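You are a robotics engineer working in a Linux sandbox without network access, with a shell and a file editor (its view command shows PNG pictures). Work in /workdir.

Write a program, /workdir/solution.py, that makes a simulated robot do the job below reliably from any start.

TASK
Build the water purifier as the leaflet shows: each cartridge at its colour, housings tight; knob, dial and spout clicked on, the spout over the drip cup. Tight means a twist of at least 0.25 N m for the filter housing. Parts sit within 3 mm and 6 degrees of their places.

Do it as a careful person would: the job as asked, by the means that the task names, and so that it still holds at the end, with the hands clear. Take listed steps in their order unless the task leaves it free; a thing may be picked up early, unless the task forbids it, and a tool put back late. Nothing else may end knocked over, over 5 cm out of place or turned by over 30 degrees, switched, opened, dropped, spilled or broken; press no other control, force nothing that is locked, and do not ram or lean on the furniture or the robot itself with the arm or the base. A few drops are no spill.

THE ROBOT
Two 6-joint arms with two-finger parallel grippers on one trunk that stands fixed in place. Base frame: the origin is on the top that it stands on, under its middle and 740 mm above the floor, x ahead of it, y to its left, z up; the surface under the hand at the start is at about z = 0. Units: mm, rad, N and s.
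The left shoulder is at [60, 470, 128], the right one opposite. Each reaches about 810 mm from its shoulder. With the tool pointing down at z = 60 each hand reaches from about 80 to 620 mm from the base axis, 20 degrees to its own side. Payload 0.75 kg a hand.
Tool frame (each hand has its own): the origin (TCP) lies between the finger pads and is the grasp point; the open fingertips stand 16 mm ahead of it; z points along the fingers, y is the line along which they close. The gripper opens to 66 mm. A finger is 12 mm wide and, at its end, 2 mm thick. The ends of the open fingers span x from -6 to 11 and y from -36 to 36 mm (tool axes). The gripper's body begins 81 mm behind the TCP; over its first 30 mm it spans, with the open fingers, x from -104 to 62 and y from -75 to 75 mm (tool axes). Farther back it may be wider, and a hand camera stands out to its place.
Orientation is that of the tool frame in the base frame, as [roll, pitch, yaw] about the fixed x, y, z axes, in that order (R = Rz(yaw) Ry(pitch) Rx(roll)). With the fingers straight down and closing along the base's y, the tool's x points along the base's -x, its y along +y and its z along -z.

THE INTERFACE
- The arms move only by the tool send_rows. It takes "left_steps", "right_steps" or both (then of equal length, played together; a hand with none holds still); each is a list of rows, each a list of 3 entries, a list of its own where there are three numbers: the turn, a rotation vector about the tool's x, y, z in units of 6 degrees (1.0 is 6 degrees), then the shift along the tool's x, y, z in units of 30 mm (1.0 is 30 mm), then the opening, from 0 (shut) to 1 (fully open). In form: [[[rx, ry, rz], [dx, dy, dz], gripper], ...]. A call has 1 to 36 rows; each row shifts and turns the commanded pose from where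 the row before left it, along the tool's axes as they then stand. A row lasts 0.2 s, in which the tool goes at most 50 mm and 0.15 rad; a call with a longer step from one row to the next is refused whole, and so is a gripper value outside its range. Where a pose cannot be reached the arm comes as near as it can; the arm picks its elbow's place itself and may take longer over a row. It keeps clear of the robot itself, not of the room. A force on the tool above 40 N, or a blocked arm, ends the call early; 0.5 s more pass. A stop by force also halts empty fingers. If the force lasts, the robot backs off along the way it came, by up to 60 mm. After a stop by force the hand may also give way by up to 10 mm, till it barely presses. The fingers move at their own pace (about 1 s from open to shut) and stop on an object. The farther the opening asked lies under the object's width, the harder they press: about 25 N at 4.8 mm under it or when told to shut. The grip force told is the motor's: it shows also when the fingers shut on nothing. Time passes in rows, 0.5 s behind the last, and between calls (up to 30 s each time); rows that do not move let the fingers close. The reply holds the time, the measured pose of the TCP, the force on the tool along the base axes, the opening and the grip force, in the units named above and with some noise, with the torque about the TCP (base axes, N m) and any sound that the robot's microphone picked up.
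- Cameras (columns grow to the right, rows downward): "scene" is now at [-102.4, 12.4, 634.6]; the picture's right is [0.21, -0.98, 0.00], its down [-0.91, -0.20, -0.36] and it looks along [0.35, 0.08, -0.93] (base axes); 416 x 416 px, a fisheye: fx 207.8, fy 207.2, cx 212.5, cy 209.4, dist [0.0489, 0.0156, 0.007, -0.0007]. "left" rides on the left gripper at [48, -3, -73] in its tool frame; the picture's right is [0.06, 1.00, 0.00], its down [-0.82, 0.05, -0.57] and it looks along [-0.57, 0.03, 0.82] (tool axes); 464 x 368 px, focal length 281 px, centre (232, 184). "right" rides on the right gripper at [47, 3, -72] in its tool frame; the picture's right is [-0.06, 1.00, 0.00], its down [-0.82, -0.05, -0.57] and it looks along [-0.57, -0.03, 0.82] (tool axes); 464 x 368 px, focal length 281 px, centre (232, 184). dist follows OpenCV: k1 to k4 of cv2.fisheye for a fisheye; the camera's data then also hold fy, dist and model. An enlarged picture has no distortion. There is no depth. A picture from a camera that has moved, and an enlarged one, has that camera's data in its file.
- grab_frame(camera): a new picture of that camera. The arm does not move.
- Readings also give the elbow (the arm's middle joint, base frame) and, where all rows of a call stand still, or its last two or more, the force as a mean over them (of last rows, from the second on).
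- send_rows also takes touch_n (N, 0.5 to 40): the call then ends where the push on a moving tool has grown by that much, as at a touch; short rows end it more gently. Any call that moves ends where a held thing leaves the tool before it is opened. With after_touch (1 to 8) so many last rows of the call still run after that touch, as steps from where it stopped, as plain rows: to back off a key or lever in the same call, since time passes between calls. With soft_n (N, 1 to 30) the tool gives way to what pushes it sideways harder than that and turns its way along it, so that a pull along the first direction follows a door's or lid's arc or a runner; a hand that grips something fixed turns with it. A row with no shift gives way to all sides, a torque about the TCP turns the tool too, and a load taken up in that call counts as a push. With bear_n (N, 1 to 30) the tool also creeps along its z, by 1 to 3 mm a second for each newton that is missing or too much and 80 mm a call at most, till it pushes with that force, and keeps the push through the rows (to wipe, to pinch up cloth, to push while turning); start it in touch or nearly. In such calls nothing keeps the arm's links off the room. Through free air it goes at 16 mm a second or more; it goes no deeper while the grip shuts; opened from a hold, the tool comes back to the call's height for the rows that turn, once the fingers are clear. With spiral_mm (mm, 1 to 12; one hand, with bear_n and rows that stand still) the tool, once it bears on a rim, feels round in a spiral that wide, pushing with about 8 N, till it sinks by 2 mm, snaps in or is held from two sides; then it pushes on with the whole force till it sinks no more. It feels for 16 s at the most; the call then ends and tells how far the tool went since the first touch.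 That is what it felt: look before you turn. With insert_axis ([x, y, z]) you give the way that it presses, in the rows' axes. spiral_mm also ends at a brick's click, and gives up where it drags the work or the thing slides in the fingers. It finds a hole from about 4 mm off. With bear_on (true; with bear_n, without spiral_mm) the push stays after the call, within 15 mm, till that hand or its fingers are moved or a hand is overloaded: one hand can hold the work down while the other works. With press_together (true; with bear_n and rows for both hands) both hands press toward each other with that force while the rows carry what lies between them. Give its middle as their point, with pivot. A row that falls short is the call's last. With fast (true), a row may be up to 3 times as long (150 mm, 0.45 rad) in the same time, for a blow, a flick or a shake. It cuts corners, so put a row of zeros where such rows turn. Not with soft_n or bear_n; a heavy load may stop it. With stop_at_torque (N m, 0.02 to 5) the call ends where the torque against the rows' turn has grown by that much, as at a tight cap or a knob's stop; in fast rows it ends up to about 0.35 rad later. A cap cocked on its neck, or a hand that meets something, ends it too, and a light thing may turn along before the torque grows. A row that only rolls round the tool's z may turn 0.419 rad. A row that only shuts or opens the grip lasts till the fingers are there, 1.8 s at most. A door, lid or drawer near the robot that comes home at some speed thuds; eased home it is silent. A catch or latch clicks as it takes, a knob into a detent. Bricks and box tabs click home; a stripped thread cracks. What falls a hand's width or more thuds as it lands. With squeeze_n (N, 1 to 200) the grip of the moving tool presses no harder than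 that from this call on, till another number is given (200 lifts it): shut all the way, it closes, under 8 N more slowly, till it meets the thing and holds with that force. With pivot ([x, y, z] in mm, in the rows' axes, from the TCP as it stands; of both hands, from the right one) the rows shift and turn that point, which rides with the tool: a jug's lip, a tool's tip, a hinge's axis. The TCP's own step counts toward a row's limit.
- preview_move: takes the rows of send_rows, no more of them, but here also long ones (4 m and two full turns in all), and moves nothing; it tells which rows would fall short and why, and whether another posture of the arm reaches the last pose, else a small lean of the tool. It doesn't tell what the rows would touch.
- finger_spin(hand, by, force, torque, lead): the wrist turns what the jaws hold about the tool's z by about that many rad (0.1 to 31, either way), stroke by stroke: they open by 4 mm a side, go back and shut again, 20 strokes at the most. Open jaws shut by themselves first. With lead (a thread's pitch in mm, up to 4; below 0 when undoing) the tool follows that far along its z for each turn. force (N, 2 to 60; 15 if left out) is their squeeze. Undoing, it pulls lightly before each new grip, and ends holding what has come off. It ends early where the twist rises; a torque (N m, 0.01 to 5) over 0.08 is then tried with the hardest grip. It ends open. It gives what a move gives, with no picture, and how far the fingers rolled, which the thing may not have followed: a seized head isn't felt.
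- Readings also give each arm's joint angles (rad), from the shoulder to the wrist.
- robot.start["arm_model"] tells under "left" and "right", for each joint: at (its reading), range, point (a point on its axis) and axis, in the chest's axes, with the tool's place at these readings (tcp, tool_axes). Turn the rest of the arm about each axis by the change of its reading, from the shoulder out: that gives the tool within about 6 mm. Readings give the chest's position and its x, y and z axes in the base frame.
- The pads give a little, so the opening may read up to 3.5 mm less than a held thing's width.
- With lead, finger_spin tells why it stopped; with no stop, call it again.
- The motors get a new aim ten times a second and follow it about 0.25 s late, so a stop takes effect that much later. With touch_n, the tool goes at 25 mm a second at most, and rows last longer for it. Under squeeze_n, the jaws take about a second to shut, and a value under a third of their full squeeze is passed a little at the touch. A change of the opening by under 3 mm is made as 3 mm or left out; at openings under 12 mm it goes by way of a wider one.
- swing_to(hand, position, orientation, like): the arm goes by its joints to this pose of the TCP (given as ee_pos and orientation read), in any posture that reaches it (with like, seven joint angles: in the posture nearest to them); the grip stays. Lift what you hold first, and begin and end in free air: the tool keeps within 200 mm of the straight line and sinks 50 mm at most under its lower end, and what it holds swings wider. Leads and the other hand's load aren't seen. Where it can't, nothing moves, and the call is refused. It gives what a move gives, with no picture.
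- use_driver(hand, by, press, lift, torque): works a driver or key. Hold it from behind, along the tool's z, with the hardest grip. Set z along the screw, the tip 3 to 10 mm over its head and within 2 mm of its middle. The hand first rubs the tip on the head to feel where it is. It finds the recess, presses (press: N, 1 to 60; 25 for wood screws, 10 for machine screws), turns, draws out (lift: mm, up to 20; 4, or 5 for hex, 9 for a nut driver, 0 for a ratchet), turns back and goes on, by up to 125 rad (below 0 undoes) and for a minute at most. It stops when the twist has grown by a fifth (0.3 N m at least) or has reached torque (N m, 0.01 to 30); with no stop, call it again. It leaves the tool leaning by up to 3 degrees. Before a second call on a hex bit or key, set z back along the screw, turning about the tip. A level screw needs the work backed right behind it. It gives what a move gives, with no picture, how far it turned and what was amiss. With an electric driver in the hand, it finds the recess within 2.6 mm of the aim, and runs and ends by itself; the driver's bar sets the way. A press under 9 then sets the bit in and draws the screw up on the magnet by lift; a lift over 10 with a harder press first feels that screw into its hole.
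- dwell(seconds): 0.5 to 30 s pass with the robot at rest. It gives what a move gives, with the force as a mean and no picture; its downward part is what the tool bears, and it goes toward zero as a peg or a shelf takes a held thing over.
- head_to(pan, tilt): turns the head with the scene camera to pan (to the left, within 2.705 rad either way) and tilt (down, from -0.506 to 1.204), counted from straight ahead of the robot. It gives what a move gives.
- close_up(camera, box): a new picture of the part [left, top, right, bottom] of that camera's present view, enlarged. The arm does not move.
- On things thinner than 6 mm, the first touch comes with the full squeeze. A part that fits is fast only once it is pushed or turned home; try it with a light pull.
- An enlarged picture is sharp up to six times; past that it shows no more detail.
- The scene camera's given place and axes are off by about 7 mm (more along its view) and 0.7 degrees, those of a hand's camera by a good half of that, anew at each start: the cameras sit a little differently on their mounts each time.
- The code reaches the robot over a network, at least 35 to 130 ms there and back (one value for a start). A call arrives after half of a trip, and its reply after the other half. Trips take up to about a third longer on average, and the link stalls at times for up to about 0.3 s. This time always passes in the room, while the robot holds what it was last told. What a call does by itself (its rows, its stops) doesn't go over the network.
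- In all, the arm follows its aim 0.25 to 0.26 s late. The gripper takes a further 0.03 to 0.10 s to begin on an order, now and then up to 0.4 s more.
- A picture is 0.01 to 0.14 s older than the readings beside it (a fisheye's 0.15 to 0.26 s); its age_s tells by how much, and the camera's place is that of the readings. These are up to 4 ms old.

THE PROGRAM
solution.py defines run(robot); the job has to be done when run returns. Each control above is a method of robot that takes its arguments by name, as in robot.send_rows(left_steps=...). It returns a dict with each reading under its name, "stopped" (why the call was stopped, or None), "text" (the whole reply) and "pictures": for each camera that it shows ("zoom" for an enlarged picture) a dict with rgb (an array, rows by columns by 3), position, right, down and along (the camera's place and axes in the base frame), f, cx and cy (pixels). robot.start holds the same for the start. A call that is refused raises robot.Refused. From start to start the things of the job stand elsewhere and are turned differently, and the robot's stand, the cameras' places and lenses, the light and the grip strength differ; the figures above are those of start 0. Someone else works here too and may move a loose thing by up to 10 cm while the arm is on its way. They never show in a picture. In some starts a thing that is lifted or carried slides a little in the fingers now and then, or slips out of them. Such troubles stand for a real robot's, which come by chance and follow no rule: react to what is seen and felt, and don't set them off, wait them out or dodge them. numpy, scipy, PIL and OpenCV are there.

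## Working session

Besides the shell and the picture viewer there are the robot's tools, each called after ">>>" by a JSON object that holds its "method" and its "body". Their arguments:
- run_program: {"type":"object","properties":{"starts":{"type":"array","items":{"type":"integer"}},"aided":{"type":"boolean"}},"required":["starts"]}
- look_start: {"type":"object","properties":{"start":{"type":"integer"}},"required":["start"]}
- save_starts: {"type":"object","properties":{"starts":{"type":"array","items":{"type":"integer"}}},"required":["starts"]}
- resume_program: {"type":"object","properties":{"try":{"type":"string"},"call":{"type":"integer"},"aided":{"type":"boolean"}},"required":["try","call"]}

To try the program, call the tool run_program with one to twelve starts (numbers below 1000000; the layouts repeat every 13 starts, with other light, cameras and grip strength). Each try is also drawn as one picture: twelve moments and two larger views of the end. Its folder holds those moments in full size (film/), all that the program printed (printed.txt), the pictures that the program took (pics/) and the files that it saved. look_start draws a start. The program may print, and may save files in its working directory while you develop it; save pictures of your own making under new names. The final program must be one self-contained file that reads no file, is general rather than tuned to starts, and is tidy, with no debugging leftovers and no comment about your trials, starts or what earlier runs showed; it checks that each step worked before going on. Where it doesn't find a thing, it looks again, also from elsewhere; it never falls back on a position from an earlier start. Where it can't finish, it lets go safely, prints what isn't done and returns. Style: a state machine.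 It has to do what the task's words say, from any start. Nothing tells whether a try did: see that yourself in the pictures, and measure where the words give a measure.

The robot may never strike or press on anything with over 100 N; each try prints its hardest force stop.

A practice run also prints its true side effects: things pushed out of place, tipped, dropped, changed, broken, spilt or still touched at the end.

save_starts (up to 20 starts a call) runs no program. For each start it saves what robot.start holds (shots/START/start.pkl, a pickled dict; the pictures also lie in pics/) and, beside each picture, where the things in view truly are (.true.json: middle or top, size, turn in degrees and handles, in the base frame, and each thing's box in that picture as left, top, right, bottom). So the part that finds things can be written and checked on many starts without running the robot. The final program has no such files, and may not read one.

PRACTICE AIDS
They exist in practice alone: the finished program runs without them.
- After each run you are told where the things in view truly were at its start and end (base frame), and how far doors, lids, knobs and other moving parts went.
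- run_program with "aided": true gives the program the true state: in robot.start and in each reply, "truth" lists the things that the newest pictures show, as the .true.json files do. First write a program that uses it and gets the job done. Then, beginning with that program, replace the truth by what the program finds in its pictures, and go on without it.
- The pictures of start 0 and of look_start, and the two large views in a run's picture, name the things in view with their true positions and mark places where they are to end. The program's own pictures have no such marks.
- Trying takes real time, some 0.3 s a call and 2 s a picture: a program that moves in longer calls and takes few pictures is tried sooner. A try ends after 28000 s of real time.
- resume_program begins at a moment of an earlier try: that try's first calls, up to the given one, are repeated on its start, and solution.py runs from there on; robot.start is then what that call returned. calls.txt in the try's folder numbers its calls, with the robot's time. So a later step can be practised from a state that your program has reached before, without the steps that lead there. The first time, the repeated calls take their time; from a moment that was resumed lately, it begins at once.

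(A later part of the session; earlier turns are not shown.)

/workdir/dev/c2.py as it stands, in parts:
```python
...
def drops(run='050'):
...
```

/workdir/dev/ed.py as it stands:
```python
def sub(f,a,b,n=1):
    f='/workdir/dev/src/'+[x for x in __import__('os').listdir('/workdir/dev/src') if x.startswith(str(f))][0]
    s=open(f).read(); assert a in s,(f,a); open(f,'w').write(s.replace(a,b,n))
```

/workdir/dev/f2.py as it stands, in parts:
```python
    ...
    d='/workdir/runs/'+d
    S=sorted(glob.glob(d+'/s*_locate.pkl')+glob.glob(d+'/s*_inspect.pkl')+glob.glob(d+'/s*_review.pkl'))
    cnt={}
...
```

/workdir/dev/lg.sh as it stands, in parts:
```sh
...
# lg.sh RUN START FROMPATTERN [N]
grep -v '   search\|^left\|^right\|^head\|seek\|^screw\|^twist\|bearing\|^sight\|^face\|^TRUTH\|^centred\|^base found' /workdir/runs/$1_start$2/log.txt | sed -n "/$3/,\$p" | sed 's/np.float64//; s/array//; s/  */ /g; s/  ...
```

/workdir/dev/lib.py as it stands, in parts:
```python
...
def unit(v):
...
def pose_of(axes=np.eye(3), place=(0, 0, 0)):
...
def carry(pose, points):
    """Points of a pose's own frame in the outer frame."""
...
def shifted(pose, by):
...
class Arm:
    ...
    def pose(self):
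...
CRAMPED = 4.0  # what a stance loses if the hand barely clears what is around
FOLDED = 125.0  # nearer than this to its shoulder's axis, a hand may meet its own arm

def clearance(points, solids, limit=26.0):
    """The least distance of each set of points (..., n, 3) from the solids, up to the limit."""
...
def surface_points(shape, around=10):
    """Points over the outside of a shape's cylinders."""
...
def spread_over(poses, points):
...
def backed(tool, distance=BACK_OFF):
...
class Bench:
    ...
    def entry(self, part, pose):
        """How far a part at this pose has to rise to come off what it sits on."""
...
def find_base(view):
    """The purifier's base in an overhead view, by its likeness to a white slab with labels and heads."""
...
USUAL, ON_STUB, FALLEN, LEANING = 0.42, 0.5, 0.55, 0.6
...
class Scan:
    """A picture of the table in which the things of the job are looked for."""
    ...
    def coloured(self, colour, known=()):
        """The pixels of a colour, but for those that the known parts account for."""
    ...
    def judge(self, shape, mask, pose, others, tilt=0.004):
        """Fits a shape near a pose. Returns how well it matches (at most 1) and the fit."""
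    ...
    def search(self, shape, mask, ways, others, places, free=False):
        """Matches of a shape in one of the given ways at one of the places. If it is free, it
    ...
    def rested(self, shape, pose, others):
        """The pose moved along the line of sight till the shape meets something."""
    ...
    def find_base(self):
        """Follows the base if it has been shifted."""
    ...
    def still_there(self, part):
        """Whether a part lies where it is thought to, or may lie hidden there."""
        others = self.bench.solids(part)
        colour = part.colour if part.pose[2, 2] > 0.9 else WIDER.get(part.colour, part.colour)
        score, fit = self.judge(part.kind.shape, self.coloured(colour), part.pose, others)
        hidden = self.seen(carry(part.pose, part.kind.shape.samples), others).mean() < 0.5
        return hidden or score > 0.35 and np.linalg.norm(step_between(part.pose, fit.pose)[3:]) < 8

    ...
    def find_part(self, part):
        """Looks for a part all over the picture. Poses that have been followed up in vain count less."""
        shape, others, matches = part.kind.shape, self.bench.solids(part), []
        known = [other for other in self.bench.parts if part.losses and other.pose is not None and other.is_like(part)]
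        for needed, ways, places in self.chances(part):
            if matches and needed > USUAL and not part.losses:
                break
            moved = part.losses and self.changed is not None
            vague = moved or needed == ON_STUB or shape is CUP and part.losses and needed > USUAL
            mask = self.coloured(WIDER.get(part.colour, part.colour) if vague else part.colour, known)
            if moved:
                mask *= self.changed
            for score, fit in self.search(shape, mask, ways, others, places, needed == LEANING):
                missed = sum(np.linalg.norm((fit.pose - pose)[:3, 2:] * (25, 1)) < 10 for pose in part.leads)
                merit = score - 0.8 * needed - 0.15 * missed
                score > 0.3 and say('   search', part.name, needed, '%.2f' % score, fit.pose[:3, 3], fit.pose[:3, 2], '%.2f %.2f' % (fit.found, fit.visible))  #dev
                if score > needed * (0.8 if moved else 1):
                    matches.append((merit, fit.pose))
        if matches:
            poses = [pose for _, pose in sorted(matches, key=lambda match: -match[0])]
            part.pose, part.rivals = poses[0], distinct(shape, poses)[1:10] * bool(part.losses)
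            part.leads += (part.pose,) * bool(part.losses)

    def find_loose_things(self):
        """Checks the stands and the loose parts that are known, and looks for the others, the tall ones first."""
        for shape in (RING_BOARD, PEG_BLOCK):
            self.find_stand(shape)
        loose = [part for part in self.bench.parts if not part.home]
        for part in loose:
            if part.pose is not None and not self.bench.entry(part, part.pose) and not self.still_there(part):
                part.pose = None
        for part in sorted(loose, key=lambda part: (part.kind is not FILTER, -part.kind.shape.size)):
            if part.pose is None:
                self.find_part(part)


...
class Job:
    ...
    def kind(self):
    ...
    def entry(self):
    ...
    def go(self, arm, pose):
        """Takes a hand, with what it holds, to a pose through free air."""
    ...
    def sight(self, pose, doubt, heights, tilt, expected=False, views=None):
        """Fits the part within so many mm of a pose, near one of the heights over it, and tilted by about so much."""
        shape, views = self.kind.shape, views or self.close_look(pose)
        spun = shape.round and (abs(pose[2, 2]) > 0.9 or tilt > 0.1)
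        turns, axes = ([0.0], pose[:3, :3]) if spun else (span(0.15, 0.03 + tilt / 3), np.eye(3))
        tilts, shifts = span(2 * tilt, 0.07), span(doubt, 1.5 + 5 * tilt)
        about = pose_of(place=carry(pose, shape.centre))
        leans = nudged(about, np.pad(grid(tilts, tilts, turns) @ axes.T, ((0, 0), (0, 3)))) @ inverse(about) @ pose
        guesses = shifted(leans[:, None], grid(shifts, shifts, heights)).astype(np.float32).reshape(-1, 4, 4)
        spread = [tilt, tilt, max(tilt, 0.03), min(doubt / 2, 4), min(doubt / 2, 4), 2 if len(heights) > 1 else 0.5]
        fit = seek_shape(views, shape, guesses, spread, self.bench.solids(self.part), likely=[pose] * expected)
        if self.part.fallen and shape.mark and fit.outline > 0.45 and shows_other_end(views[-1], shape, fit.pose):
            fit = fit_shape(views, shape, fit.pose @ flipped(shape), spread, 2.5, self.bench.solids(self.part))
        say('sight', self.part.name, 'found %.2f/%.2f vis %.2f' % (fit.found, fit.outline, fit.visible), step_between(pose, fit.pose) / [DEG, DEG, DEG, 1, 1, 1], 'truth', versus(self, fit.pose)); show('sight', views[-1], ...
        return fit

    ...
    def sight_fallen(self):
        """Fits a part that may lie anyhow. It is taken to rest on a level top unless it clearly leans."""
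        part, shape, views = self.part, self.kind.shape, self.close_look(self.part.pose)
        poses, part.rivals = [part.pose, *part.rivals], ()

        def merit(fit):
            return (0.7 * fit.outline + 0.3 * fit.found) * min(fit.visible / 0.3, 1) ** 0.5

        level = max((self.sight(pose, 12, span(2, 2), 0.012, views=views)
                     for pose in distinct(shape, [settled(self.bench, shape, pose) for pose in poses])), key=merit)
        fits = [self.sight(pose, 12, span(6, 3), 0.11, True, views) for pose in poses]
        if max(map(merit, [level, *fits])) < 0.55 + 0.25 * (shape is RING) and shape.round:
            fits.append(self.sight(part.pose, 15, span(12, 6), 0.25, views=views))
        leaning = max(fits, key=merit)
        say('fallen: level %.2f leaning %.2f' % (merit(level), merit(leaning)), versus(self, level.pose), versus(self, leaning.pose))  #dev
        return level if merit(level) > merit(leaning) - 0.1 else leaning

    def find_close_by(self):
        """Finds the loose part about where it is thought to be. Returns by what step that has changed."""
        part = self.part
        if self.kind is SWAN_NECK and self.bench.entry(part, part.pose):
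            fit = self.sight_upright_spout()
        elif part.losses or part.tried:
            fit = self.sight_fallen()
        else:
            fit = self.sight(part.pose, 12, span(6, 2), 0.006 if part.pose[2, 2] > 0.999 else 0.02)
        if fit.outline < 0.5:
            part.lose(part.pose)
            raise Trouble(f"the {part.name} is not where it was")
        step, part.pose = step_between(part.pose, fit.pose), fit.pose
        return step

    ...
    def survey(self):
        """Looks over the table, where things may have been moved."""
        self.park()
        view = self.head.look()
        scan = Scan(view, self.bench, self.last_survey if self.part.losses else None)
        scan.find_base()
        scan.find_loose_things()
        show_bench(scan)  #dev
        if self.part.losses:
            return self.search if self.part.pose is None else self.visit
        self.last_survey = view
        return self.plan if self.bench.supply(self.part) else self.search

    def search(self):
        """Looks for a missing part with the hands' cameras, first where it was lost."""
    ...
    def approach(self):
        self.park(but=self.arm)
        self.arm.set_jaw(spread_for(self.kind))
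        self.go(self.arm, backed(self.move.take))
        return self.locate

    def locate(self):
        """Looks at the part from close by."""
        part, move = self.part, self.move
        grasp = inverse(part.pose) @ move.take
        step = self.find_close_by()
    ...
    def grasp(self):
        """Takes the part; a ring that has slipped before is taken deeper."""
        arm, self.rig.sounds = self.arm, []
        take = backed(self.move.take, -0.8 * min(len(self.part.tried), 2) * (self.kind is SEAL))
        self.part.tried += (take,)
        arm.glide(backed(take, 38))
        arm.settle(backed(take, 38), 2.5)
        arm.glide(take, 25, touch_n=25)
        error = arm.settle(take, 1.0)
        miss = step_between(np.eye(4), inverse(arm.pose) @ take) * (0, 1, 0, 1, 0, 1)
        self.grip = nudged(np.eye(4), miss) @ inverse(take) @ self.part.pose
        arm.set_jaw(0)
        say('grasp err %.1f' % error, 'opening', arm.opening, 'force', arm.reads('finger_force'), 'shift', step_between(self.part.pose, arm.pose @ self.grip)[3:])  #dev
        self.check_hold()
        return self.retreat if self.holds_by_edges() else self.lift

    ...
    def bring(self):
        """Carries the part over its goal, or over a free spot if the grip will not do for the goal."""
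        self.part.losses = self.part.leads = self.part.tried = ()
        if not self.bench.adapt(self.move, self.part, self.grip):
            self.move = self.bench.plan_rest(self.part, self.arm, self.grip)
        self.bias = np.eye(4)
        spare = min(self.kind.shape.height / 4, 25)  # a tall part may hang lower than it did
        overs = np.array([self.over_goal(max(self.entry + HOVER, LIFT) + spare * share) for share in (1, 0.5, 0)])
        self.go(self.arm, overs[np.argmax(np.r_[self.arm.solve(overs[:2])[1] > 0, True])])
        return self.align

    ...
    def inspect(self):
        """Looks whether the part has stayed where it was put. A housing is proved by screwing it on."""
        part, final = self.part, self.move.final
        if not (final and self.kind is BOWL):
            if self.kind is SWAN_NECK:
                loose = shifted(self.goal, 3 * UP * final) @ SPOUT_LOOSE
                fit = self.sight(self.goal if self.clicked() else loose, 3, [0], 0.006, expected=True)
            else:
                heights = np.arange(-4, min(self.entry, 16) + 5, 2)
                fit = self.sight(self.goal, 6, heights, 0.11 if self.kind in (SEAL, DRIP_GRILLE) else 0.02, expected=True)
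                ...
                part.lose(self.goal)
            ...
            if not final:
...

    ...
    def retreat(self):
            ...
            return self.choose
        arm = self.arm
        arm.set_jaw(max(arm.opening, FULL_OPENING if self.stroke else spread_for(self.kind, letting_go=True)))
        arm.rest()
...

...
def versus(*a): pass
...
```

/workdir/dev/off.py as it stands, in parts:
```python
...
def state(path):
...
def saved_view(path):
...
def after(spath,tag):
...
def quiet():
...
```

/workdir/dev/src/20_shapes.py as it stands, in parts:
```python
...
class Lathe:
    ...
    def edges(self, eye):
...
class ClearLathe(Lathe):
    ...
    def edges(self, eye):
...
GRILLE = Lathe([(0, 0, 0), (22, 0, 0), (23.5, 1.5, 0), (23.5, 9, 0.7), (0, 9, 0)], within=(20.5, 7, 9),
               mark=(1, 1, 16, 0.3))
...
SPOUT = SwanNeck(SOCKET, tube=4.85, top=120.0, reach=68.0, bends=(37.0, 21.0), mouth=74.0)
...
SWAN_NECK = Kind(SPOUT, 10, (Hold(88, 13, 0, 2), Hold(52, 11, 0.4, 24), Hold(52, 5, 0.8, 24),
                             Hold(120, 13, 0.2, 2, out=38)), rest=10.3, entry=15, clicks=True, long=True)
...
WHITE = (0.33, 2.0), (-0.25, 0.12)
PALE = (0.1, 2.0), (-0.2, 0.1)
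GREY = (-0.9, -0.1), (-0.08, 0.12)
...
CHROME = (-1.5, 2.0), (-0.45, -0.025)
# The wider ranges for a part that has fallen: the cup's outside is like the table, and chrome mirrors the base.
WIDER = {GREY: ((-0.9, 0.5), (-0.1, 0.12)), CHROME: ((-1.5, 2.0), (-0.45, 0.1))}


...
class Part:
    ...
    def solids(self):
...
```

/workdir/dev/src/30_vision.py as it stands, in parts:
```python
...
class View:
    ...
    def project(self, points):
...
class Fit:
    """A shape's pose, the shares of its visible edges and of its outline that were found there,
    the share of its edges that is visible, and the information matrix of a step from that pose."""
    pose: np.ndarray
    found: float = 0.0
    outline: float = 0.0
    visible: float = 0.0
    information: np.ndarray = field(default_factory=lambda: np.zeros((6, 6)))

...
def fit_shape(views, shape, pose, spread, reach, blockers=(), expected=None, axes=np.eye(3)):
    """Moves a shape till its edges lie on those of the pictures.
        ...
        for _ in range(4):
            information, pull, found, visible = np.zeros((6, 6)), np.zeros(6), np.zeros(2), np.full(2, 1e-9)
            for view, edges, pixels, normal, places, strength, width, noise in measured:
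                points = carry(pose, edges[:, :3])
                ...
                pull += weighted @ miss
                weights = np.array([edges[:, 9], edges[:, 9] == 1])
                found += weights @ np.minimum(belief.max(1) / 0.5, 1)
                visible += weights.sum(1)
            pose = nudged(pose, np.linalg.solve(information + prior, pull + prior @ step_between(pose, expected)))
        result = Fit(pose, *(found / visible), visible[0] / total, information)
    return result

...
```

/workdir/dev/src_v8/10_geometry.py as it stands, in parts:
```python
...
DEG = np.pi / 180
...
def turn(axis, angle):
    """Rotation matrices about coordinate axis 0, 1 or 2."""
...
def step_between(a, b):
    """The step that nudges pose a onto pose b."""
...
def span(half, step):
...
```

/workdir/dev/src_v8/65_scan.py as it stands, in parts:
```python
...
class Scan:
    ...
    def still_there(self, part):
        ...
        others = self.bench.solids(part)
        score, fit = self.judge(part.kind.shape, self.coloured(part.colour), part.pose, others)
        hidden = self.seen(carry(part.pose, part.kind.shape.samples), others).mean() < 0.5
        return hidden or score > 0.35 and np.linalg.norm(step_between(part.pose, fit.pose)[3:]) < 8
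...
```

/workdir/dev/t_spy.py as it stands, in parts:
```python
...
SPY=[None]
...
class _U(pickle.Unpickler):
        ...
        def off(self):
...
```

```bash
cd /workdir/dev; cat > e.py <<'E'
from ed import sub
sub(30,'''    """A shape's pose, the shares of its visible edges and of its outline that were found there,
    the share of its edges that is visible, and the information matrix of a step from that pose."""
    pose: np.ndarray
    found: float = 0.0
    outline: float = 0.0
    visible: float = 0.0
''','''    """A shape's pose and how well a picture bears it out."""
    pose: np.ndarray
    found: float = 0.0    # the share of its visible edges that were found there
    outline: float = 0.0  # the same for its outline alone
    worst: float = 0.0    # the same for the direction of edges in which the fewest were found
    visible: float = 0.0  # the share of its edges that is visible
''')
sub(30,'''            information, pull, found, visible = np.zeros((6, 6)), np.zeros(6), np.zeros(2), np.full(2, 1e-9)
''','''            information, pull, found, visible = np.zeros((6, 6)), np.zeros(6), np.zeros(8), np.full(8, 1e-9)
''')
sub(30,'''                weights = np.array([edges[:, 9], edges[:, 9] == 1])
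''','''                sectors = (normal @ turn(2, np.arange(6) * 30 * DEG)[:, :2, 0].T).T ** 4
                weights = np.vstack([edges[:, 9], edges[:, 9] == 1, edges[:, 9] * sectors])
''')
sub(30,'''        result = Fit(pose, *(found / visible), visible[0] / total, information)
''','''        shares = found / visible
        result = Fit(pose, *shares[:2], shares[2:].min(), visible[0] / total, information)
''')
sub(65,'''fit.pose[:3, 2], '%.2f %.2f' % (fit.found, fit.visible))  #dev''','''fit.pose[:3, 2], '%.2f %.2f w%.2f' % (fit.found, fit.visible, fit.worst))  #dev''')
sub(80,''''found %.2f/%.2f vis %.2f' % (fit.found, fit.outline, fit.visible), step_between(pose, fit.pose)''',''''found %.2f/%.2f w%.2f vis %.2f' % (fit.found, fit.outline, fit.worst, fit.visible), step_between(pose, fit.pose)''')
sub(20,'''# The wider ranges for a part that has fallen: the cup's outside is like the table, and chrome mirrors the base.
WIDER = {GREY: ((-0.9, 0.5), (-0.1, 0.12)), CHROME: ((-1.5, 2.0), (-0.45, 0.1))}
''','''# Wider ranges for a part that has fallen: it may lie in the shade, show a dull side or mirror the base.
DULL = (-0.9, 2.0), (-0.25, 0.12)
WIDER = {WHITE: DULL, PALE: DULL, GREY: DULL, CHROME: ((-1.5, 2.0), (-0.45, 0.1))}
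''')
sub(50,'FOLDED = 125.0','FOLDED = 140.0')
sub(65,'''            if part.pose is not None and not self.bench.entry(part, part.pose) and not self.still_there(part):
                part.pose = None
''','''            checkable = part.pose is not None and not part.fallen and not self.bench.entry(part, part.pose)
            if checkable and not self.still_there(part):
                part.pose = None
''')
sub(65,'''        colour = part.colour if part.pose[2, 2] > 0.9 else WIDER.get(part.colour, part.colour)
        score, fit = self.judge(part.kind.shape, self.coloured(colour), part.pose, others)
''','''        score, fit = self.judge(part.kind.shape, self.coloured(part.colour), part.pose, others)
''')
sub(80,'''        arm, self.rig.sounds = self.arm, []
        take =''','''        arm = self.arm
        take =''')
sub(80,'''        self.part.losses = self.part.leads = self.part.tried = ()
''','''        self.part.losses = self.part.leads = self.part.tried = ()
        self.rig.sounds = []
''')
sub(80,'''        self.go(self.arm, backed(self.move.take))
        return self.locate
''','''        try:
            self.go(self.arm, backed(self.move.take))
        except Trouble:
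            self.part.tried += (self.move.take,)
            raise
        return self.locate
''')
sub(80,'''            if self.kind is SWAN_NECK:
                loose =''','''            if self.kind is SWAN_NECK and not self.entry:
                fit = self.sight(self.goal, 9, [0], 0.012, expected=True)
            elif self.kind is SWAN_NECK:
                loose =''')
sub(80,'''            fit = self.sight(part.pose, 12, span(6, 2), 0.006 if part.pose[2, 2] > 0.999 else 0.02)
''','''            fit = self.sight(part.pose, 12, span(6 * self.kind.shape.round, 2), 0.006 if part.pose[2, 2] > 0.999 else 0.02)
''')
sub(80,'self.sight(pose, 12, span(2, 2), 0.012, views=views)','self.sight(pose, 12, span(2 * shape.round, 2), 0.012, views=views)')
sub(80,'self.last_survey if self.part.losses else None)','self.last_survey if self.part.losses and self.part.tries % 5 else None)')
E
python3 e.py; grep -n 'def span' -A5 src/10_geometry.py; cat c2.py c3.py
```

```text
100:def span(half, step):
101-    count = int(half / step)
102-    return np.arange(-count, count + 1) * step
103-
104-
105-@dataclass
from off import *
quiet()
def drops(run='050'):
    for d in sorted(glob.glob('/workdir/runs/%s_start*'%run)):
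        L=open(d+'/log.txt').read().split('\n')
        for i,l in enumerate(L):
            if 'FORCED DROP' in l or ('TROUBLE' in l and 'held thing left' in l and 'FORCED' not in L[i-1]):
                b=int([x for x in L[:i] if x.startswith('-- ') and ' survey ' in x][-1].split()[1])
                a=[x for x in L[i:] if x.startswith('-- ') and ' survey ' in x]
                if a: yield d+'/s%04d_survey.pkl'%b, d+'/s%04d_survey.pkl'%int(a[0].split()[1])
if __name__=='__main__':
  tiles=[]
  for sb,sa in drops():
    job=state(sa); v0=saved_view(after(sb,'bench')); v1=saved_view(after(sa,'bench'))
    if job.kind not in(SWAN_NECK,SPOUT_COLLAR,DRIP_GRILLE): continue
    d=np.log(blurred(v1.rgb,1.0).clip(4))-np.log(blurred(v0.rgb,1.0).clip(4)); d-=np.median(d[v1.free>0],axis=0)
    m=np.abs(d).max(2)*v0.free*v1.free
    print(sa,job.part.name,np.percentile(m,[50,90,99]))
    im=np.hstack([v1.rgb[...,::-1],np.repeat((m*600).clip(0,255)[...,None],3,2)]).astype('u1'); tiles.append(cv2.resize(im,None,fx=.45,fy=.45,interpolation=cv2.INTER_AREA))
  cv2.imwrite('/tmp/a.png',np.vstack(tiles[1:3]+tiles[4:5]+tiles[-1:]))
from c2 import *
import time
for sb,sa in list(drops(sys.argv[1]))[int(sys.argv[2])::int(sys.argv[3])]:
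    job=state(sa); v0=saved_view(after(sb,'bench')); v1=saved_view(after(sa,'bench'))
    t=time.time(); scan=Scan(v1,job.bench,v0); scan.find_base(); scan.find_loose_things(); p=job.part
    t1=time.time(); out=[sa[-26:-11],p.name,'%.0fs'%(t1-t)]
    if p.pose is None: out+=['NOT FOUND']
    else:
        out+=[versus(job,p.pose)]
        m=job.bench.plan(p); out+=['%.0fs'%(time.time()-t1)]
        out+=['NO WAY'] if m is None else [m.arm.side,'%.1f'%m.merit,'seat' if m.final else (m.goal[:3,3].round(),m.goal[:3,2].round(1)),'leans %.0f %.0f' % (angle_between(m.take[:3, 2], -UP) / DEG, angle_between(m.put[:3, 2], -UP) / DEG)]
    print(*out,flush=True)
```

```bash
cd /workdir/dev; cat > c7.py <<'E'
from c2 import *
import time,off
plain=Scan.judge; LOGS=[]
def judge(self,shape,mask,pose,others,tilt=0.004):
    s,fit=plain(self,shape,mask,pose,others,tilt); LOGS.append((s,fit,shape)); return s,fit
Scan.judge=judge
for run in sys.argv[3:]:
  for sb,sa in list(drops(run))[int(sys.argv[1])::int(sys.argv[2])]:
    job=state(sa); v0=saved_view(after(sb,'bench')); v1=saved_view(after(sa,'bench'))
    t=time.time(); scan=Scan(v1,job.bench,v0); scan.find_base(); p=job.part; LOGS.clear(); scan.find_part(p)
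    good=[];bad=[]
    for s,fit,sh in LOGS:
        if s<.35: continue
        v=versus(job,fit.pose); ok=np.linalg.norm(v[:3])<18 and (abs(abs(v[3]-90)-abs(v[4]-90))<25)
        (good if ok else bad).append((round(s,2),round(fit.worst/fit.found,2),round(v[3])))
    print(sa[-30:-11],p.name,'%.0fs'%(time.time()-t),'NOT FOUND' if p.pose is None else versus(job,p.pose),'good',sorted(good)[::-1][:2],'bad',sorted(bad)[::-1][:3],flush=True)
E
(python3 c7.py 0 2 050 051 052 > /tmp/o1 2>&1 & python3 c7.py 1 2 050 051 052 > /tmp/o2 2>&1; wait); cat /tmp/o1 /tmp/o2 | sed 's/np.float64//g; s/(\([0-9.]*\))/\1/g; s/  */ /g' | sort | cut -c1-220
```

```text
050_start4000/s0080 month dial 3s [ 1. 0.5 -0. 0. 180. ] good [(0.94, 0.93, 180), (0.94, 0.93, 180)] bad [(0.59, 0.68, 90), (0.59, 0.65, 90), (0.58, 0.76, 90)]
050_start4001/s0080 month dial 3s [ 1.8 1.2 -0. 0. 180. ] good [(0.87, 0.85, 180), (0.87, 0.85, 180)] bad [(0.46, 0.47, 90), (0.45, 0.47, 90), (0.45, 0.42, 90)]
050_start4002/s0084 month dial 3s [ 2. -0.8 -0. 0. 0. ] good [(0.96, 0.94, 180), (0.95, 0.94, 180)] bad [(0.47, 0.78, 90), (0.47, 0.73, 90), (0.46, 0.8, 90)]
050_start4002/s0172 flow knob 2s [ 2.1 -0.1 0.1 90. 90. ] good [(0.81, 0.95, 90), (0.81, 0.95, 90)] bad [(0.44, 0.92, 180), (0.44, 0.92, 180), (0.42, 0.88, 0)]
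050_start4002/s0253 drip cup 14s [ 1.7 0.8 -0.1 0.1 0. ] good [(0.82, 0.92, 0), (0.81, 0.93, 1)] bad [(0.74, 0.94, 90), (0.74, 0.94, 90), (0.73, 0.95, 90)]
050_start4002/s0321 drip grille 4s [ 0.6 0.1 -0.6 0. 0. ] good [(0.91, 0.99, 0), (0.91, 0.94, 0)] bad [(1.0, 1.0, 100), (1.0, 0.99, 98), (0.99, 0.99, 97)]
050_start4002/s0381 spout collar 4s [ 1.6 0.3 -0. 0. 0. ] good [(0.73, 0.89, 0), (0.72, 0.87, 0)] bad [(0.55, 0.02, 90), (0.54, 0.84, 16), (0.53, 0.83, 152)]
050_start4002/s0439 spout 7s [ 3.7 -0.7 -2.5 93.9 94. ] good [(0.7, 0.89, 95), (0.7, 0.82, 88)] bad [(0.66, 0.95, 95), (0.59, 0.86, 110), (0.59, 0.79, 102)]
050_start4003/s0081 month dial 2s [-3.9 1.8 0.1 0. 0. ] good [(0.95, 0.97, 180), (0.95, 0.97, 180)] bad [(0.67, 0.91, 90), (0.67, 0.89, 90), (0.66, 0.87, 90)]
050_start4003/s0173 flow knob 2s [-2.2 1.2 -0. 0. 0. ] good [(0.98, 0.98, 180), (0.98, 0.98, 180)] bad [(0.82, 0.82, 90), (0.82, 0.81, 90), (0.8, 0.84, 90)]
050_start4003/s0311 drip cup 7s [-0.5 0.7 0. 0.1 0. ] good [(0.8, 0.84, 0), (0.8, 0.84, 0)] bad [(0.81, 0.91, 142), (0.81, 0.85, 137), (0.81, 0.83, 137)]
050_start4003/s0354 drip grille 4s [ 1.2 0.9 -0.6 0. 0. ] good [(0.93, 0.93, 0), (0.92, 0.9, 180)] bad [(0.81, 0.8, 90), (0.81, 0.79, 90), (0.79, 0.95, 90)]
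050_start4003/s0415 spout collar 4s [ -6.7 -6.1 9.9 146.3 142. ] good [(0.53, 0.67, 146)] bad [(0.49, 0.32, 63), (0.43, 0.48, 74), (0.42, 0.7, 180)]
050_start4004/s0082 month dial 3s [-21.6 -2.6 26.3 79.1 90. ] good [(0.64, 0.95, 90), (0.61, 0.91, 90)] bad [(0.7, 0.75, 79), (0.64, 0.68, 82), (0.57, 0.94, 161)]
050_start4005/s0074 month dial 3s [ 0.4 -0.3 -0.8 90. 90. ] good [(0.98, 0.98, 92), (0.98, 0.98, 92)] bad [(0.89, 0.97, 90), (0.88, 0.95, 90), (0.87, 0.94, 90)]
050_start4006/s0085 month dial 2s [ 2.8 -1.5 -0. 0. 0. ] good [(0.93, 0.9, 180), (0.92, 0.88, 180)] bad [(0.58, 0.79, 90), (0.58, 0.78, 90), (0.57, 0.87, 90)]
050_start4006/s0162 flow knob 3s [ 2.8 0.3 0.1 89.8 90. ] good [(0.75, 0.93, 90), (0.74, 0.93, 90)] bad [(0.46, 0.89, 0), (0.45, 0.93, 180), (0.45, 0.92, 180)]
050_start4007/s0075 month dial 2s [ 0.2 0.9 -0. 0. 0. ] good [(0.85, 0.96, 180), (0.81, 0.96, 0)] bad [(0.46, 0.85, 90), (0.46, 0.82, 90), (0.45, 0.91, 90)]
050_start4007/s0165 flow knob 2s [1.7 1.1 0.1 0.1 0. ] good [(0.93, 0.94, 180), (0.93, 0.94, 180)] bad [(0.97, 0.98, 90), (0.97, 0.97, 90), (0.96, 0.96, 90)]
050_start4007/s0259 drip cup 8s [ 2.6 1.5 -0. 0.2 0. ] good [(0.76, 0.9, 0), (0.68, 0.81, 180)] bad [(0.73, 0.85, 90), (0.71, 0.96, 90), (0.71, 0.93, 90)]
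050_start4007/s0367 drip grille 5s [-7.5 1.2 16. 90. 7. ] good [(0.53, 0.67, 0), (0.51, 0.77, 0)] bad [(0.65, 0.57, 90), (0.64, 0.57, 90), (0.59, 0.69, 90)]
050_start4007/s0477 spout collar 4s [ 1.9 2.1 0. 0.1 180. ] good [(0.71, 0.94, 180), (0.62, 0.91, 0)] bad [(0.63, 0.86, 90), (0.57, 0.88, 90), (0.57, 0.88, 90)]
050_start4007/s0604 spout 10s [ 4.3 1.2 -3.1 94.4 94. ] good [(0.67, 0.89, 94), (0.55, 0.9, 103)] bad [(0.56, 0.9, 94), (0.56, 0.87, 100), (0.55, 0.94, 104)]
051_start5000/s0072 sealing ring 1 1s [-0.8 -1. -0.5 0.1 0. ] good [(1.0, 1.0, 0), (0.58, 0.84, 0)] bad []
051_start5000/s0169 sealing ring 3 4s [-1.2 -1.7 -0.5 0. 0. ] good [(0.95, 0.95, 1), (0.95, 0.95, 1)] bad [(0.92, 0.92, 77), (0.76, 0.86, 72), (0.72, 0.94, 71)]
051_start5000/s0220 sediment cartridge 1s [ 1.1 -0.1 -0.8 0.5 0. ] good [(0.99, 0.99, 0), (0.99, 0.99, 0)] bad [(0.41, 0.23, 0)]
051_start5000/s0246 sediment cartridge 17s [ 1.1 -2.4 -0.7 90. 90. ] good [(0.76, 0.99, 90), (0.76, 0.99, 90)] bad [(0.65, 0.16, 85), (0.59, 0.57, 35), (0.59, 0.41, 39)]
051_start6002/s0241 month dial 2s [ 2.7 0.2 0. 0. 180. ] good [(0.92, 0.9, 180), (0.91, 0.9, 180)] bad [(0.81, 0.92, 90), (0.8, 0.93, 90), (0.8, 0.93, 90)]
052_start4008/s0082 month dial 2s [ 1.3 0.7 -0. 0. 0. ] good [(0.92, 0.92, 180), (0.92, 0.91, 180)] bad [(0.64, 0.92, 90), (0.64, 0.77, 90), (0.63, 0.91, 90)]
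052_start4008/s0180 flow knob 2s [ 0.7 0.5 0.1 0. 180. ] good [(0.9, 0.91, 180), (0.9, 0.91, 180)] bad [(0.64, 0.73, 90), (0.64, 0.72, 90), (0.62, 0.72, 90)]
052_start4008/s0333 drip cup 8s [ 0.6 -0.1 -0.1 0.1 0. ] good [(0.8, 0.94, 0), (0.79, 0.81, 180)] bad [(0.73, 0.94, 90), (0.71, 0.89, 90), (0.7, 0.92, 90)]
052_start4008/s0402 drip grille 4s NOT FOUND good [] bad [(0.38, 0.01, 133)]
052_start4009/s0085 month dial 3s [ 1.2 -0.4 -0. 0. 0. ] good [(0.92, 0.9, 180), (0.87, 0.94, 0)] bad [(0.77, 0.87, 90), (0.75, 0.87, 90), (0.75, 0.83, 90)]
052_start4009/s0198 flow knob 3s [ 1. -1.4 0.1 90. 90. ] good [(0.79, 0.86, 90), (0.78, 0.88, 90)] bad [(0.63, 0.94, 180), (0.63, 0.93, 180), (0.61, 0.87, 0)]
052_start4009/s0407 drip cup 6s [ 1. -1.4 -0.1 0.1 0. ] good [(0.86, 0.84, 180), (0.81, 0.94, 0)] bad [(0.79, 0.89, 90), (0.78, 0.89, 90), (0.75, 0.92, 90)]
052_start4009/s0467 drip grille 6s [ -4.1 -3.7 9. 159.8 169. ] good [(1.0, 1.0, 160), (1.0, 1.0, 160)] bad [(0.89, 0.92, 10), (0.8, 0.96, 76), (0.76, 0.88, 73)]
052_start4009/s0590 spout collar 5s [ 8.5 -31.8 -11.9 100. 0. ] good [(0.47, 0.8, 158), (0.4, 0.9, 16)] bad [(0.59, 0.24, 100), (0.52, 0.26, 106), (0.51, 0.82, 78)]
052_start4011/s0075 month dial 4s [-3. 3.5 -0. 0. 0. ] good [(0.9, 0.91, 180), (0.9, 0.89, 180)] bad [(0.9, 0.93, 138), (0.89, 0.87, 137), (0.88, 0.95, 7)]
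052_start4011/s0193 flow knob 2s [-1.9 2.8 -0.1 0. 0. ] good [(0.93, 0.95, 180), (0.93, 0.94, 180)] bad [(0.89, 0.96, 90), (0.87, 0.94, 90), (0.87, 0.93, 90)]
052_start4011/s0273 drip cup 7s [-1.7 2.6 -0. 0. 0. ] good [(0.79, 0.97, 0), (0.78, 0.82, 180)] bad [(0.78, 0.84, 90), (0.78, 0.81, 90), (0.72, 0.89, 90)]
052_start4011/s0386 drip grille 5s [ 2.6 0.3 -0.5 180. 180. ] good [(1.0, 1.0, 180), (0.96, 0.95, 162)] bad [(1.0, 1.0, 128), (1.0, 1.0, 127), (0.99, 0.99, 133)]
052_start4011/s0535 spout collar 4s [ 3.6 -1.5 -0. 0. 0. ] good [(0.72, 0.89, 0), (0.56, 0.83, 180)] bad [(0.55, 0.92, 90), (0.55, 0.9, 90), (0.52, 0.93, 90)]
052_start4011/s0627 spout 13s [-0.9 0.7 9.3 76.6 75. ] good [(0.66, 0.92, 77), (0.55, 0.91, 79)] bad [(0.52, 0.78, 80), (0.45, 0.84, 82), (0.4, 0.84, 70)]
052_start5001/s0081 sealing ring 1 3s [-0.2 -0.6 -0.5 0. 0. ] good [(1.0, 1.0, 1), (1.0, 1.0, 1)] bad [(1.0, 1.0, 70), (1.0, 1.0, 70), (1.0, 1.0, 70)]
052_start5001/s0150 sealing ring 2 2s [ 0.4 0.4 -0.6 0. 0. ] good [(0.97, 0.98, 1), (0.97, 0.97, 1)] bad [(0.91, 0.93, 69), (0.87, 0.89, 0), (0.72, 0.83, 74)]
052_start5001/s0364 filter housing 2 10s [ 0.5 -0.2 -1.2 90.4 91. ] good [(0.76, 0.9, 90), (0.76, 0.89, 90)] bad [(0.51, 0.87, 78), (0.35, 0.7, 78)]
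052_start5002/s0144 sealing ring 3 2s [ 3. 2.2 -3.3 54.3 54. ] good [(0.83, 0.82, 54), (0.82, 0.84, 54)] bad [(0.75, 0.57, 56), (0.44, 0.67, 53), (0.43, 0.62, 53)]
052_start5002/s0203 sediment cartridge 18s [ 1.7 2.1 -1. 0.7 0. ] good [(0.98, 0.97, 1), (0.97, 0.97, 1)] bad [(0.66, 0.89, 90), (0.66, 0.87, 90), (0.65, 0.9, 90)]
052_start5002/s0275 carbon cartridge 7s [ 1.7 1.6 -1. 90.1 90. ] good [(0.92, 0.96, 90), (0.92, 0.96, 90)] bad [(0.39, 0.8, 74)]
052_start5002/s0336 membrane cartridge 3s NOT FOUND good [] bad [(0.42, 0.68, 36)]
052_start5002/s0336 membrane cartridge 3s NOT FOUND good [] bad [(0.42, 0.68, 36)]
052_start5003/s0082 sealing ring 1 3s [ 0.1 0.5 -1.3 25.5 25. ] good [(0.94, 0.93, 26), (0.9, 0.95, 26)] bad [(0.91, 0.92, 69), (0.81, 0.8, 69), (0.81, 0.79, 69)]
052_start5003/s0186 sealing ring 3 2s [-0.3 0.1 -0.5 0.1 0. ] good [(0.94, 0.98, 1), (0.94, 0.98, 1)] bad [(0.93, 0.97, 78), (0.77, 0.9, 71), (0.65, 0.87, 71)]
052_start5003/s0746 drip cup 7s [ 1.6 1. -0.1 0.1 0. ] good [(0.89, 0.92, 180), (0.87, 0.94, 0)] bad [(0.76, 0.95, 90), (0.76, 0.93, 90), (0.74, 0.83, 90)]
052_start5003/s0857 spout collar 5s [-0.7 0.2 -0. 0.1 0. ] good [(0.79, 0.93, 0), (0.77, 0.9, 0)] bad [(0.61, 0.97, 31), (0.57, 0.92, 84), (0.56, 0.67, 90)]
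052_start5003/s0922 spout 9s [-0.1 -0.5 -1.5 93.8 94. ] good [(0.7, 0.89, 94), (0.7, 0.89, 94)] bad [(0.65, 0.91, 84), (0.59, 0.83, 78), (0.58, 0.77, 78)]
```

```bash
cd /workdir/dev; cat > c8.py <<'E'
from c2 import *
d='/workdir/runs/052_start4008/'
sb,sa=[x for x in drops('052') if '4008/s0402' in x[1]][0]
job=state(sa); v0=saved_view(after(sb,'bench')); v1=saved_view(after(sa,'bench'))
scan=Scan(v1,job.bench,v0); p=job.part; print(p.losses[0][:3,3])
T=[t for t in SPY[0].truth if t['name']=='drip grille']; print(T)
pose=pose_of(place=(472,-10,0)); others=job.bench.solids(p); mask=scan.coloured(DULL)*scan.changed
print(clearance(np.array([[[472,-10,4.5]]]),others))
for dx in (-4,0,4):
  s,fit=scan.judge(GRILLE,mask,shifted(pose,(dx,0,0)),others); print(s,fit.found,fit.visible,fit.pose[:3,3])
u=v1.project(pose[:3,3])[0].astype(int); sl=np.s_[u[1]-50:u[1]+50,u[0]-50:u[0]+50]
g=lambda m:np.repeat(m[sl][...,None]*255,3,2)
cv2.imwrite('/tmp/a.png',cv2.resize(np.hstack([v1.rgb[sl][...,::-1],v0.rgb[sl][...,::-1],g(scan.coloured(DULL)),g(scan.changed),g(v1.free)]).astype('u1'),None,fx=3,fy=3))
E
python3 c8.py
```

```text
[374.32 -77.95 239.39]
[{'name': 'drip grille', 'centre': [477.0, -15.0, 5.0], 'size': [47.0, 47.0, 9.0], 'yaw': 16.0, 'tilt': 0, 'foot_top_z': [0.0, 9.0]}]
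[26.]
0.0 0.0 0.0 [468. -10.   0.]
0.0 0.0 0.0 [472. -10.   0.]
0.0 0.0 0.0 [476. -10.   0.]
```

View /tmp/a.png

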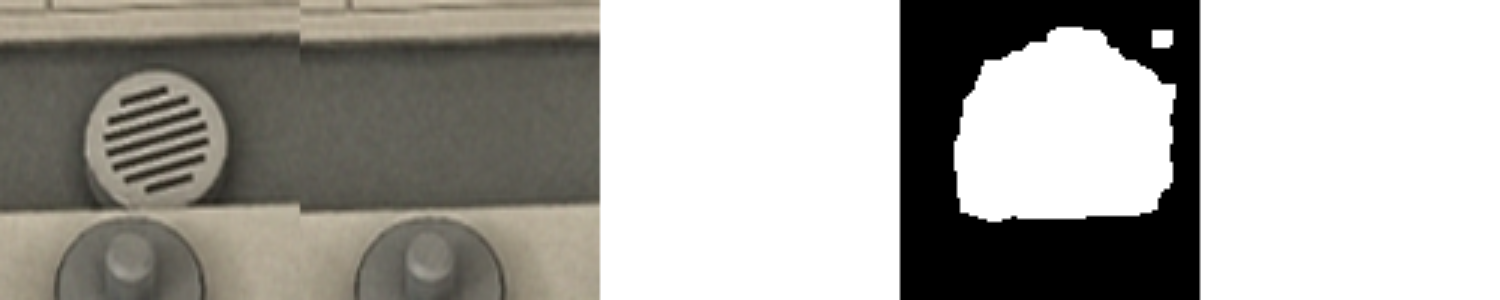

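```bash
cd /workdir/dev; cat > e.py <<'E'
from ed import sub
sub(30,'''    information: np.ndarray = field(default_factory=lambda: np.zeros((6, 6)))
''','''    information: np.ndarray = field(default_factory=lambda: np.zeros((6, 6)))

    @property
    def evenness(self):
        """1 if edges were found all round; less if they mostly run one way, as along any straight border."""
        return min(self.worst / (0.55 * self.found + 1e-9), 1)
''')
sub(65,'''                merit = score - 0.8 * needed - 0.15 * missed
''','''                score *= fit.evenness if needed > USUAL else 1
                merit = score - 0.8 * needed - 0.15 * missed
''')
sub(65,'''[self.rested(shape, pose, others) for pose in guesses]''','''[rested(shape, pose, self.view.eye, others) for pose in guesses]''')
sub(65,'''    def rested(self, shape, pose, others):
        """The pose moved along the line of sight till the shape meets something."""
        poses = shifted(pose, span(75, 1.5)[:, None] * unit(carry(pose, shape.centre) - self.view.eye))
        points = spread_over(poses, surface_points(shape, 24))
        return poses[np.argmax(np.minimum(clearance(points, others), points[..., 2].min(-1)) < -0.5)]

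''','')
sub(65,'''def distinct(shape''','''def rested(shape, pose, eye, solids, reach=75):
    """The pose moved along the line of sight till the shape meets something."""
    poses = shifted(pose, span(reach, 1.5)[:, None] * unit(carry(pose, shape.centre) - eye))
    points = spread_over(poses, surface_points(shape, 24))
    return poses[np.argmax(np.minimum(clearance(points, solids), points[..., 2].min(-1)) < -0.5)]


def distinct(shape''')
sub(80,'''            return (0.7 * fit.outline + 0.3 * fit.found) * min(fit.visible / 0.3, 1) ** 0.5
''','''            return (0.7 * fit.outline + 0.3 * fit.found) * fit.evenness * min(fit.visible / 0.3, 1) ** 0.5
''')
sub(80,'''        leaning = max(fits, key=merit)
''','''        leaning = max(fits, key=merit)
        if shape is SPOUT:  # its thin outline tells little of how far off it is
            others = self.bench.solids(part)
            pose = rested(shape, leaning.pose, views[0].eye, others, 36)
            leaning = fit_shape(views, shape, pose, [0.05, 0.05, 0.05, 2, 2, 0.5], 5, others)
''')
sub(80,'''        if fit.outline < 0.5:
            part.lose''','''        if fit.outline * (fit.evenness if part.losses else 1) < 0.5:
            part.lose''')
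E
python3 e.py; cat c6.py
```

```text
from c2 import *
import off,time
for sb,sa in list(drops(sys.argv[1]))[int(sys.argv[2])::int(sys.argv[3])]:
    d=os.path.dirname(sa); n=int(os.path.basename(sa)[1:5])
    job=state(sa); v0=saved_view(after(sb,'bench')); v1=saved_view(after(sa,'bench'))
    scan=Scan(v1,job.bench,v0); scan.find_base(); scan.find_loose_things(); p=job.part
    if p.pose is None: continue
    v=saved_view(after(sa,'sight'))
    if not v.shows(carry(p.pose,p.kind.shape.centre)[None])[0]: print(sa[-26:-11],p.name,'no view'); continue
    job.close_look=lambda pose:[v]
    off.say=lambda *a: print(sa[-26:-11],p.name,len(p.rivals),*a) if a[0].startswith('fallen') else 0
    t=time.time(); n=len(p.rivals); job.sight_fallen(); print('      ',n,'rivals %.0f s'%(time.time()-t))
```

```bash
cd /workdir/dev; cat > c9.py <<'E'
# replay sight_fallen / find_close_by on saved review and locate states
from off import *
import off,re
quiet()
k=0
for d in sys.argv[2:]:
  for s in sorted(glob.glob('/workdir/runs/'+d+'/s*_review.pkl')+glob.glob('/workdir/runs/'+d+'/s*_locate.pkl')):
    job=state(s); p=job.part
    if not re.search(sys.argv[1],p.name) or not p.fallen or job.bench.entry(p,p.pose): continue
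    try: v=saved_view(after(s,'sight'))
    except IndexError: continue
    job.close_look=lambda pose:[v]; msg=[]
    off.say=lambda *a: msg.append(' '.join(map(str,a))) if a[0].startswith('fallen') else 0
    try: job.find_close_by(); r=versus(job,p.pose)
    except Trouble: r='LOST'
    print(s[-27:-4],p.name,r,re.sub(' +',' ',''.join(msg)),flush=True)
E
(python3 c9.py '^spout$' 052_start4011 050_start4002 > /tmp/o1 2>&1 & python3 c9.py '^spout$' 052_start5003 050_start4007 > /tmp/o2 2>&1; wait); cat /tmp/o1 /tmp/o2 | cut -c1-200 | head -50
```

```text
_start4011/s0638_locate spout [ 1.1 -2.2  1.6 73.2 75. ] fallen: level 0.36 leaning 0.61 [-10.7 -2.3 5.6 93.9 75. ] [ 1.1 -2.2 1.6 73.2 75. ]
_start4011/s0641_locate spout [ 1.5 -2.5  1.4 73.2 75. ] fallen: level 0.38 leaning 0.61 [-7.1 -5.9 5.7 94.1 75. ] [ 1.5 -2.5 1.4 73.2 75. ]
_start4011/s0682_locate spout [ 0.8 -0.3 -3.9 95.5 94. ] 
_start4011/s0685_locate spout [ -2.3  -3.3 -10.6  97.2  94. ] 
_start4011/s0688_locate spout [ 4.4 -4.8 -7.8 98.7 94. ] 
_start4011/s0717_review spout [ 4.1  0.1 -3.  95.  94. ] fallen: level 0.61 leaning 0.59 [ 4.1 0.1 -3. 95. 94. ] [ 1.3 1. -10.5 95. 94. ]
_start4011/s0721_locate spout [-1.7 -1.  -2.6 94.2 94. ] fallen: level 0.62 leaning 0.34 [-1.7 -1. -2.6 94.2 94. ] [ 1.8 -1.9 6.5 111.4 94. ]
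_start4011/s0749_locate spout [-0.4 -3.6 -7.1 98.  94. ] 
_start4011/s0752_locate spout [-1.8 -0.4 -8.3 96.1 94. ] 
_start4011/s0781_locate spout [-1.4 -5.4 -2.6 94.5 94. ] 
_start4011/s0784_locate spout [ -2.5  -3.8 -10.6  97.6  94. ] 
_start5003/s0932_review spout [ 5.5 -1.9 -2.3 94.8 94. ] fallen: level 0.80 leaning 0.88 [ 5.5 -1.9 -2.3 94.8 94. ] [ 5.3 -5.9 6.9 95.2 94. ]
_start5003/s0936_locate spout [ 1.5 -0.2 -3.  94.6 94. ] fallen: level 0.60 leaning 0.55 [ 1.5 -0.2 -3. 94.6 94. ] [ 4.1 1.7 -3.6 95.1 94. ]
_start5003/s0947_review spout [ 1.1 -0.3 -2.7 95.3 94. ] fallen: level 0.75 leaning 0.79 [ 1.1 -0.3 -2.7 95.3 94. ] [ 0.7 -3.9 7.6 91.3 94. ]
_start5003/s0951_locate spout [ 1.6 -1.3 -1.9 93.5 94. ] fallen: level 0.62 leaning 0.49 [ 1.6 -1.3 -1.9 93.5 94. ] [ 2.5 0.6 -0.1 93.6 94. ]
_start5003/s0962_review spout [ 1.2  0.4 -2.6 95.5 94. ] fallen: level 0.77 leaning 0.86 [ 1.2 0.4 -2.6 95.5 94. ] [ 0.9 -3.2 6.2 92.8 94. ]
_start5003/s0966_locate spout [ 1.  -1.3 -1.3 93.3 94. ] fallen: level 0.77 leaning 0.75 [ 1. -1.3 -1.3 93.3 94. ] [ 1.3 -1.5 -1.7 94.3 94. ]
_start5003/s0969_locate spout [ 0.9 -1.5 -1.6 93.7 94. ] fallen: level 0.80 leaning 0.76 [ 0.9 -1.5 -1.6 93.7 94. ] [ 1. -1.2 -3.5 96.6 94. ]
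```

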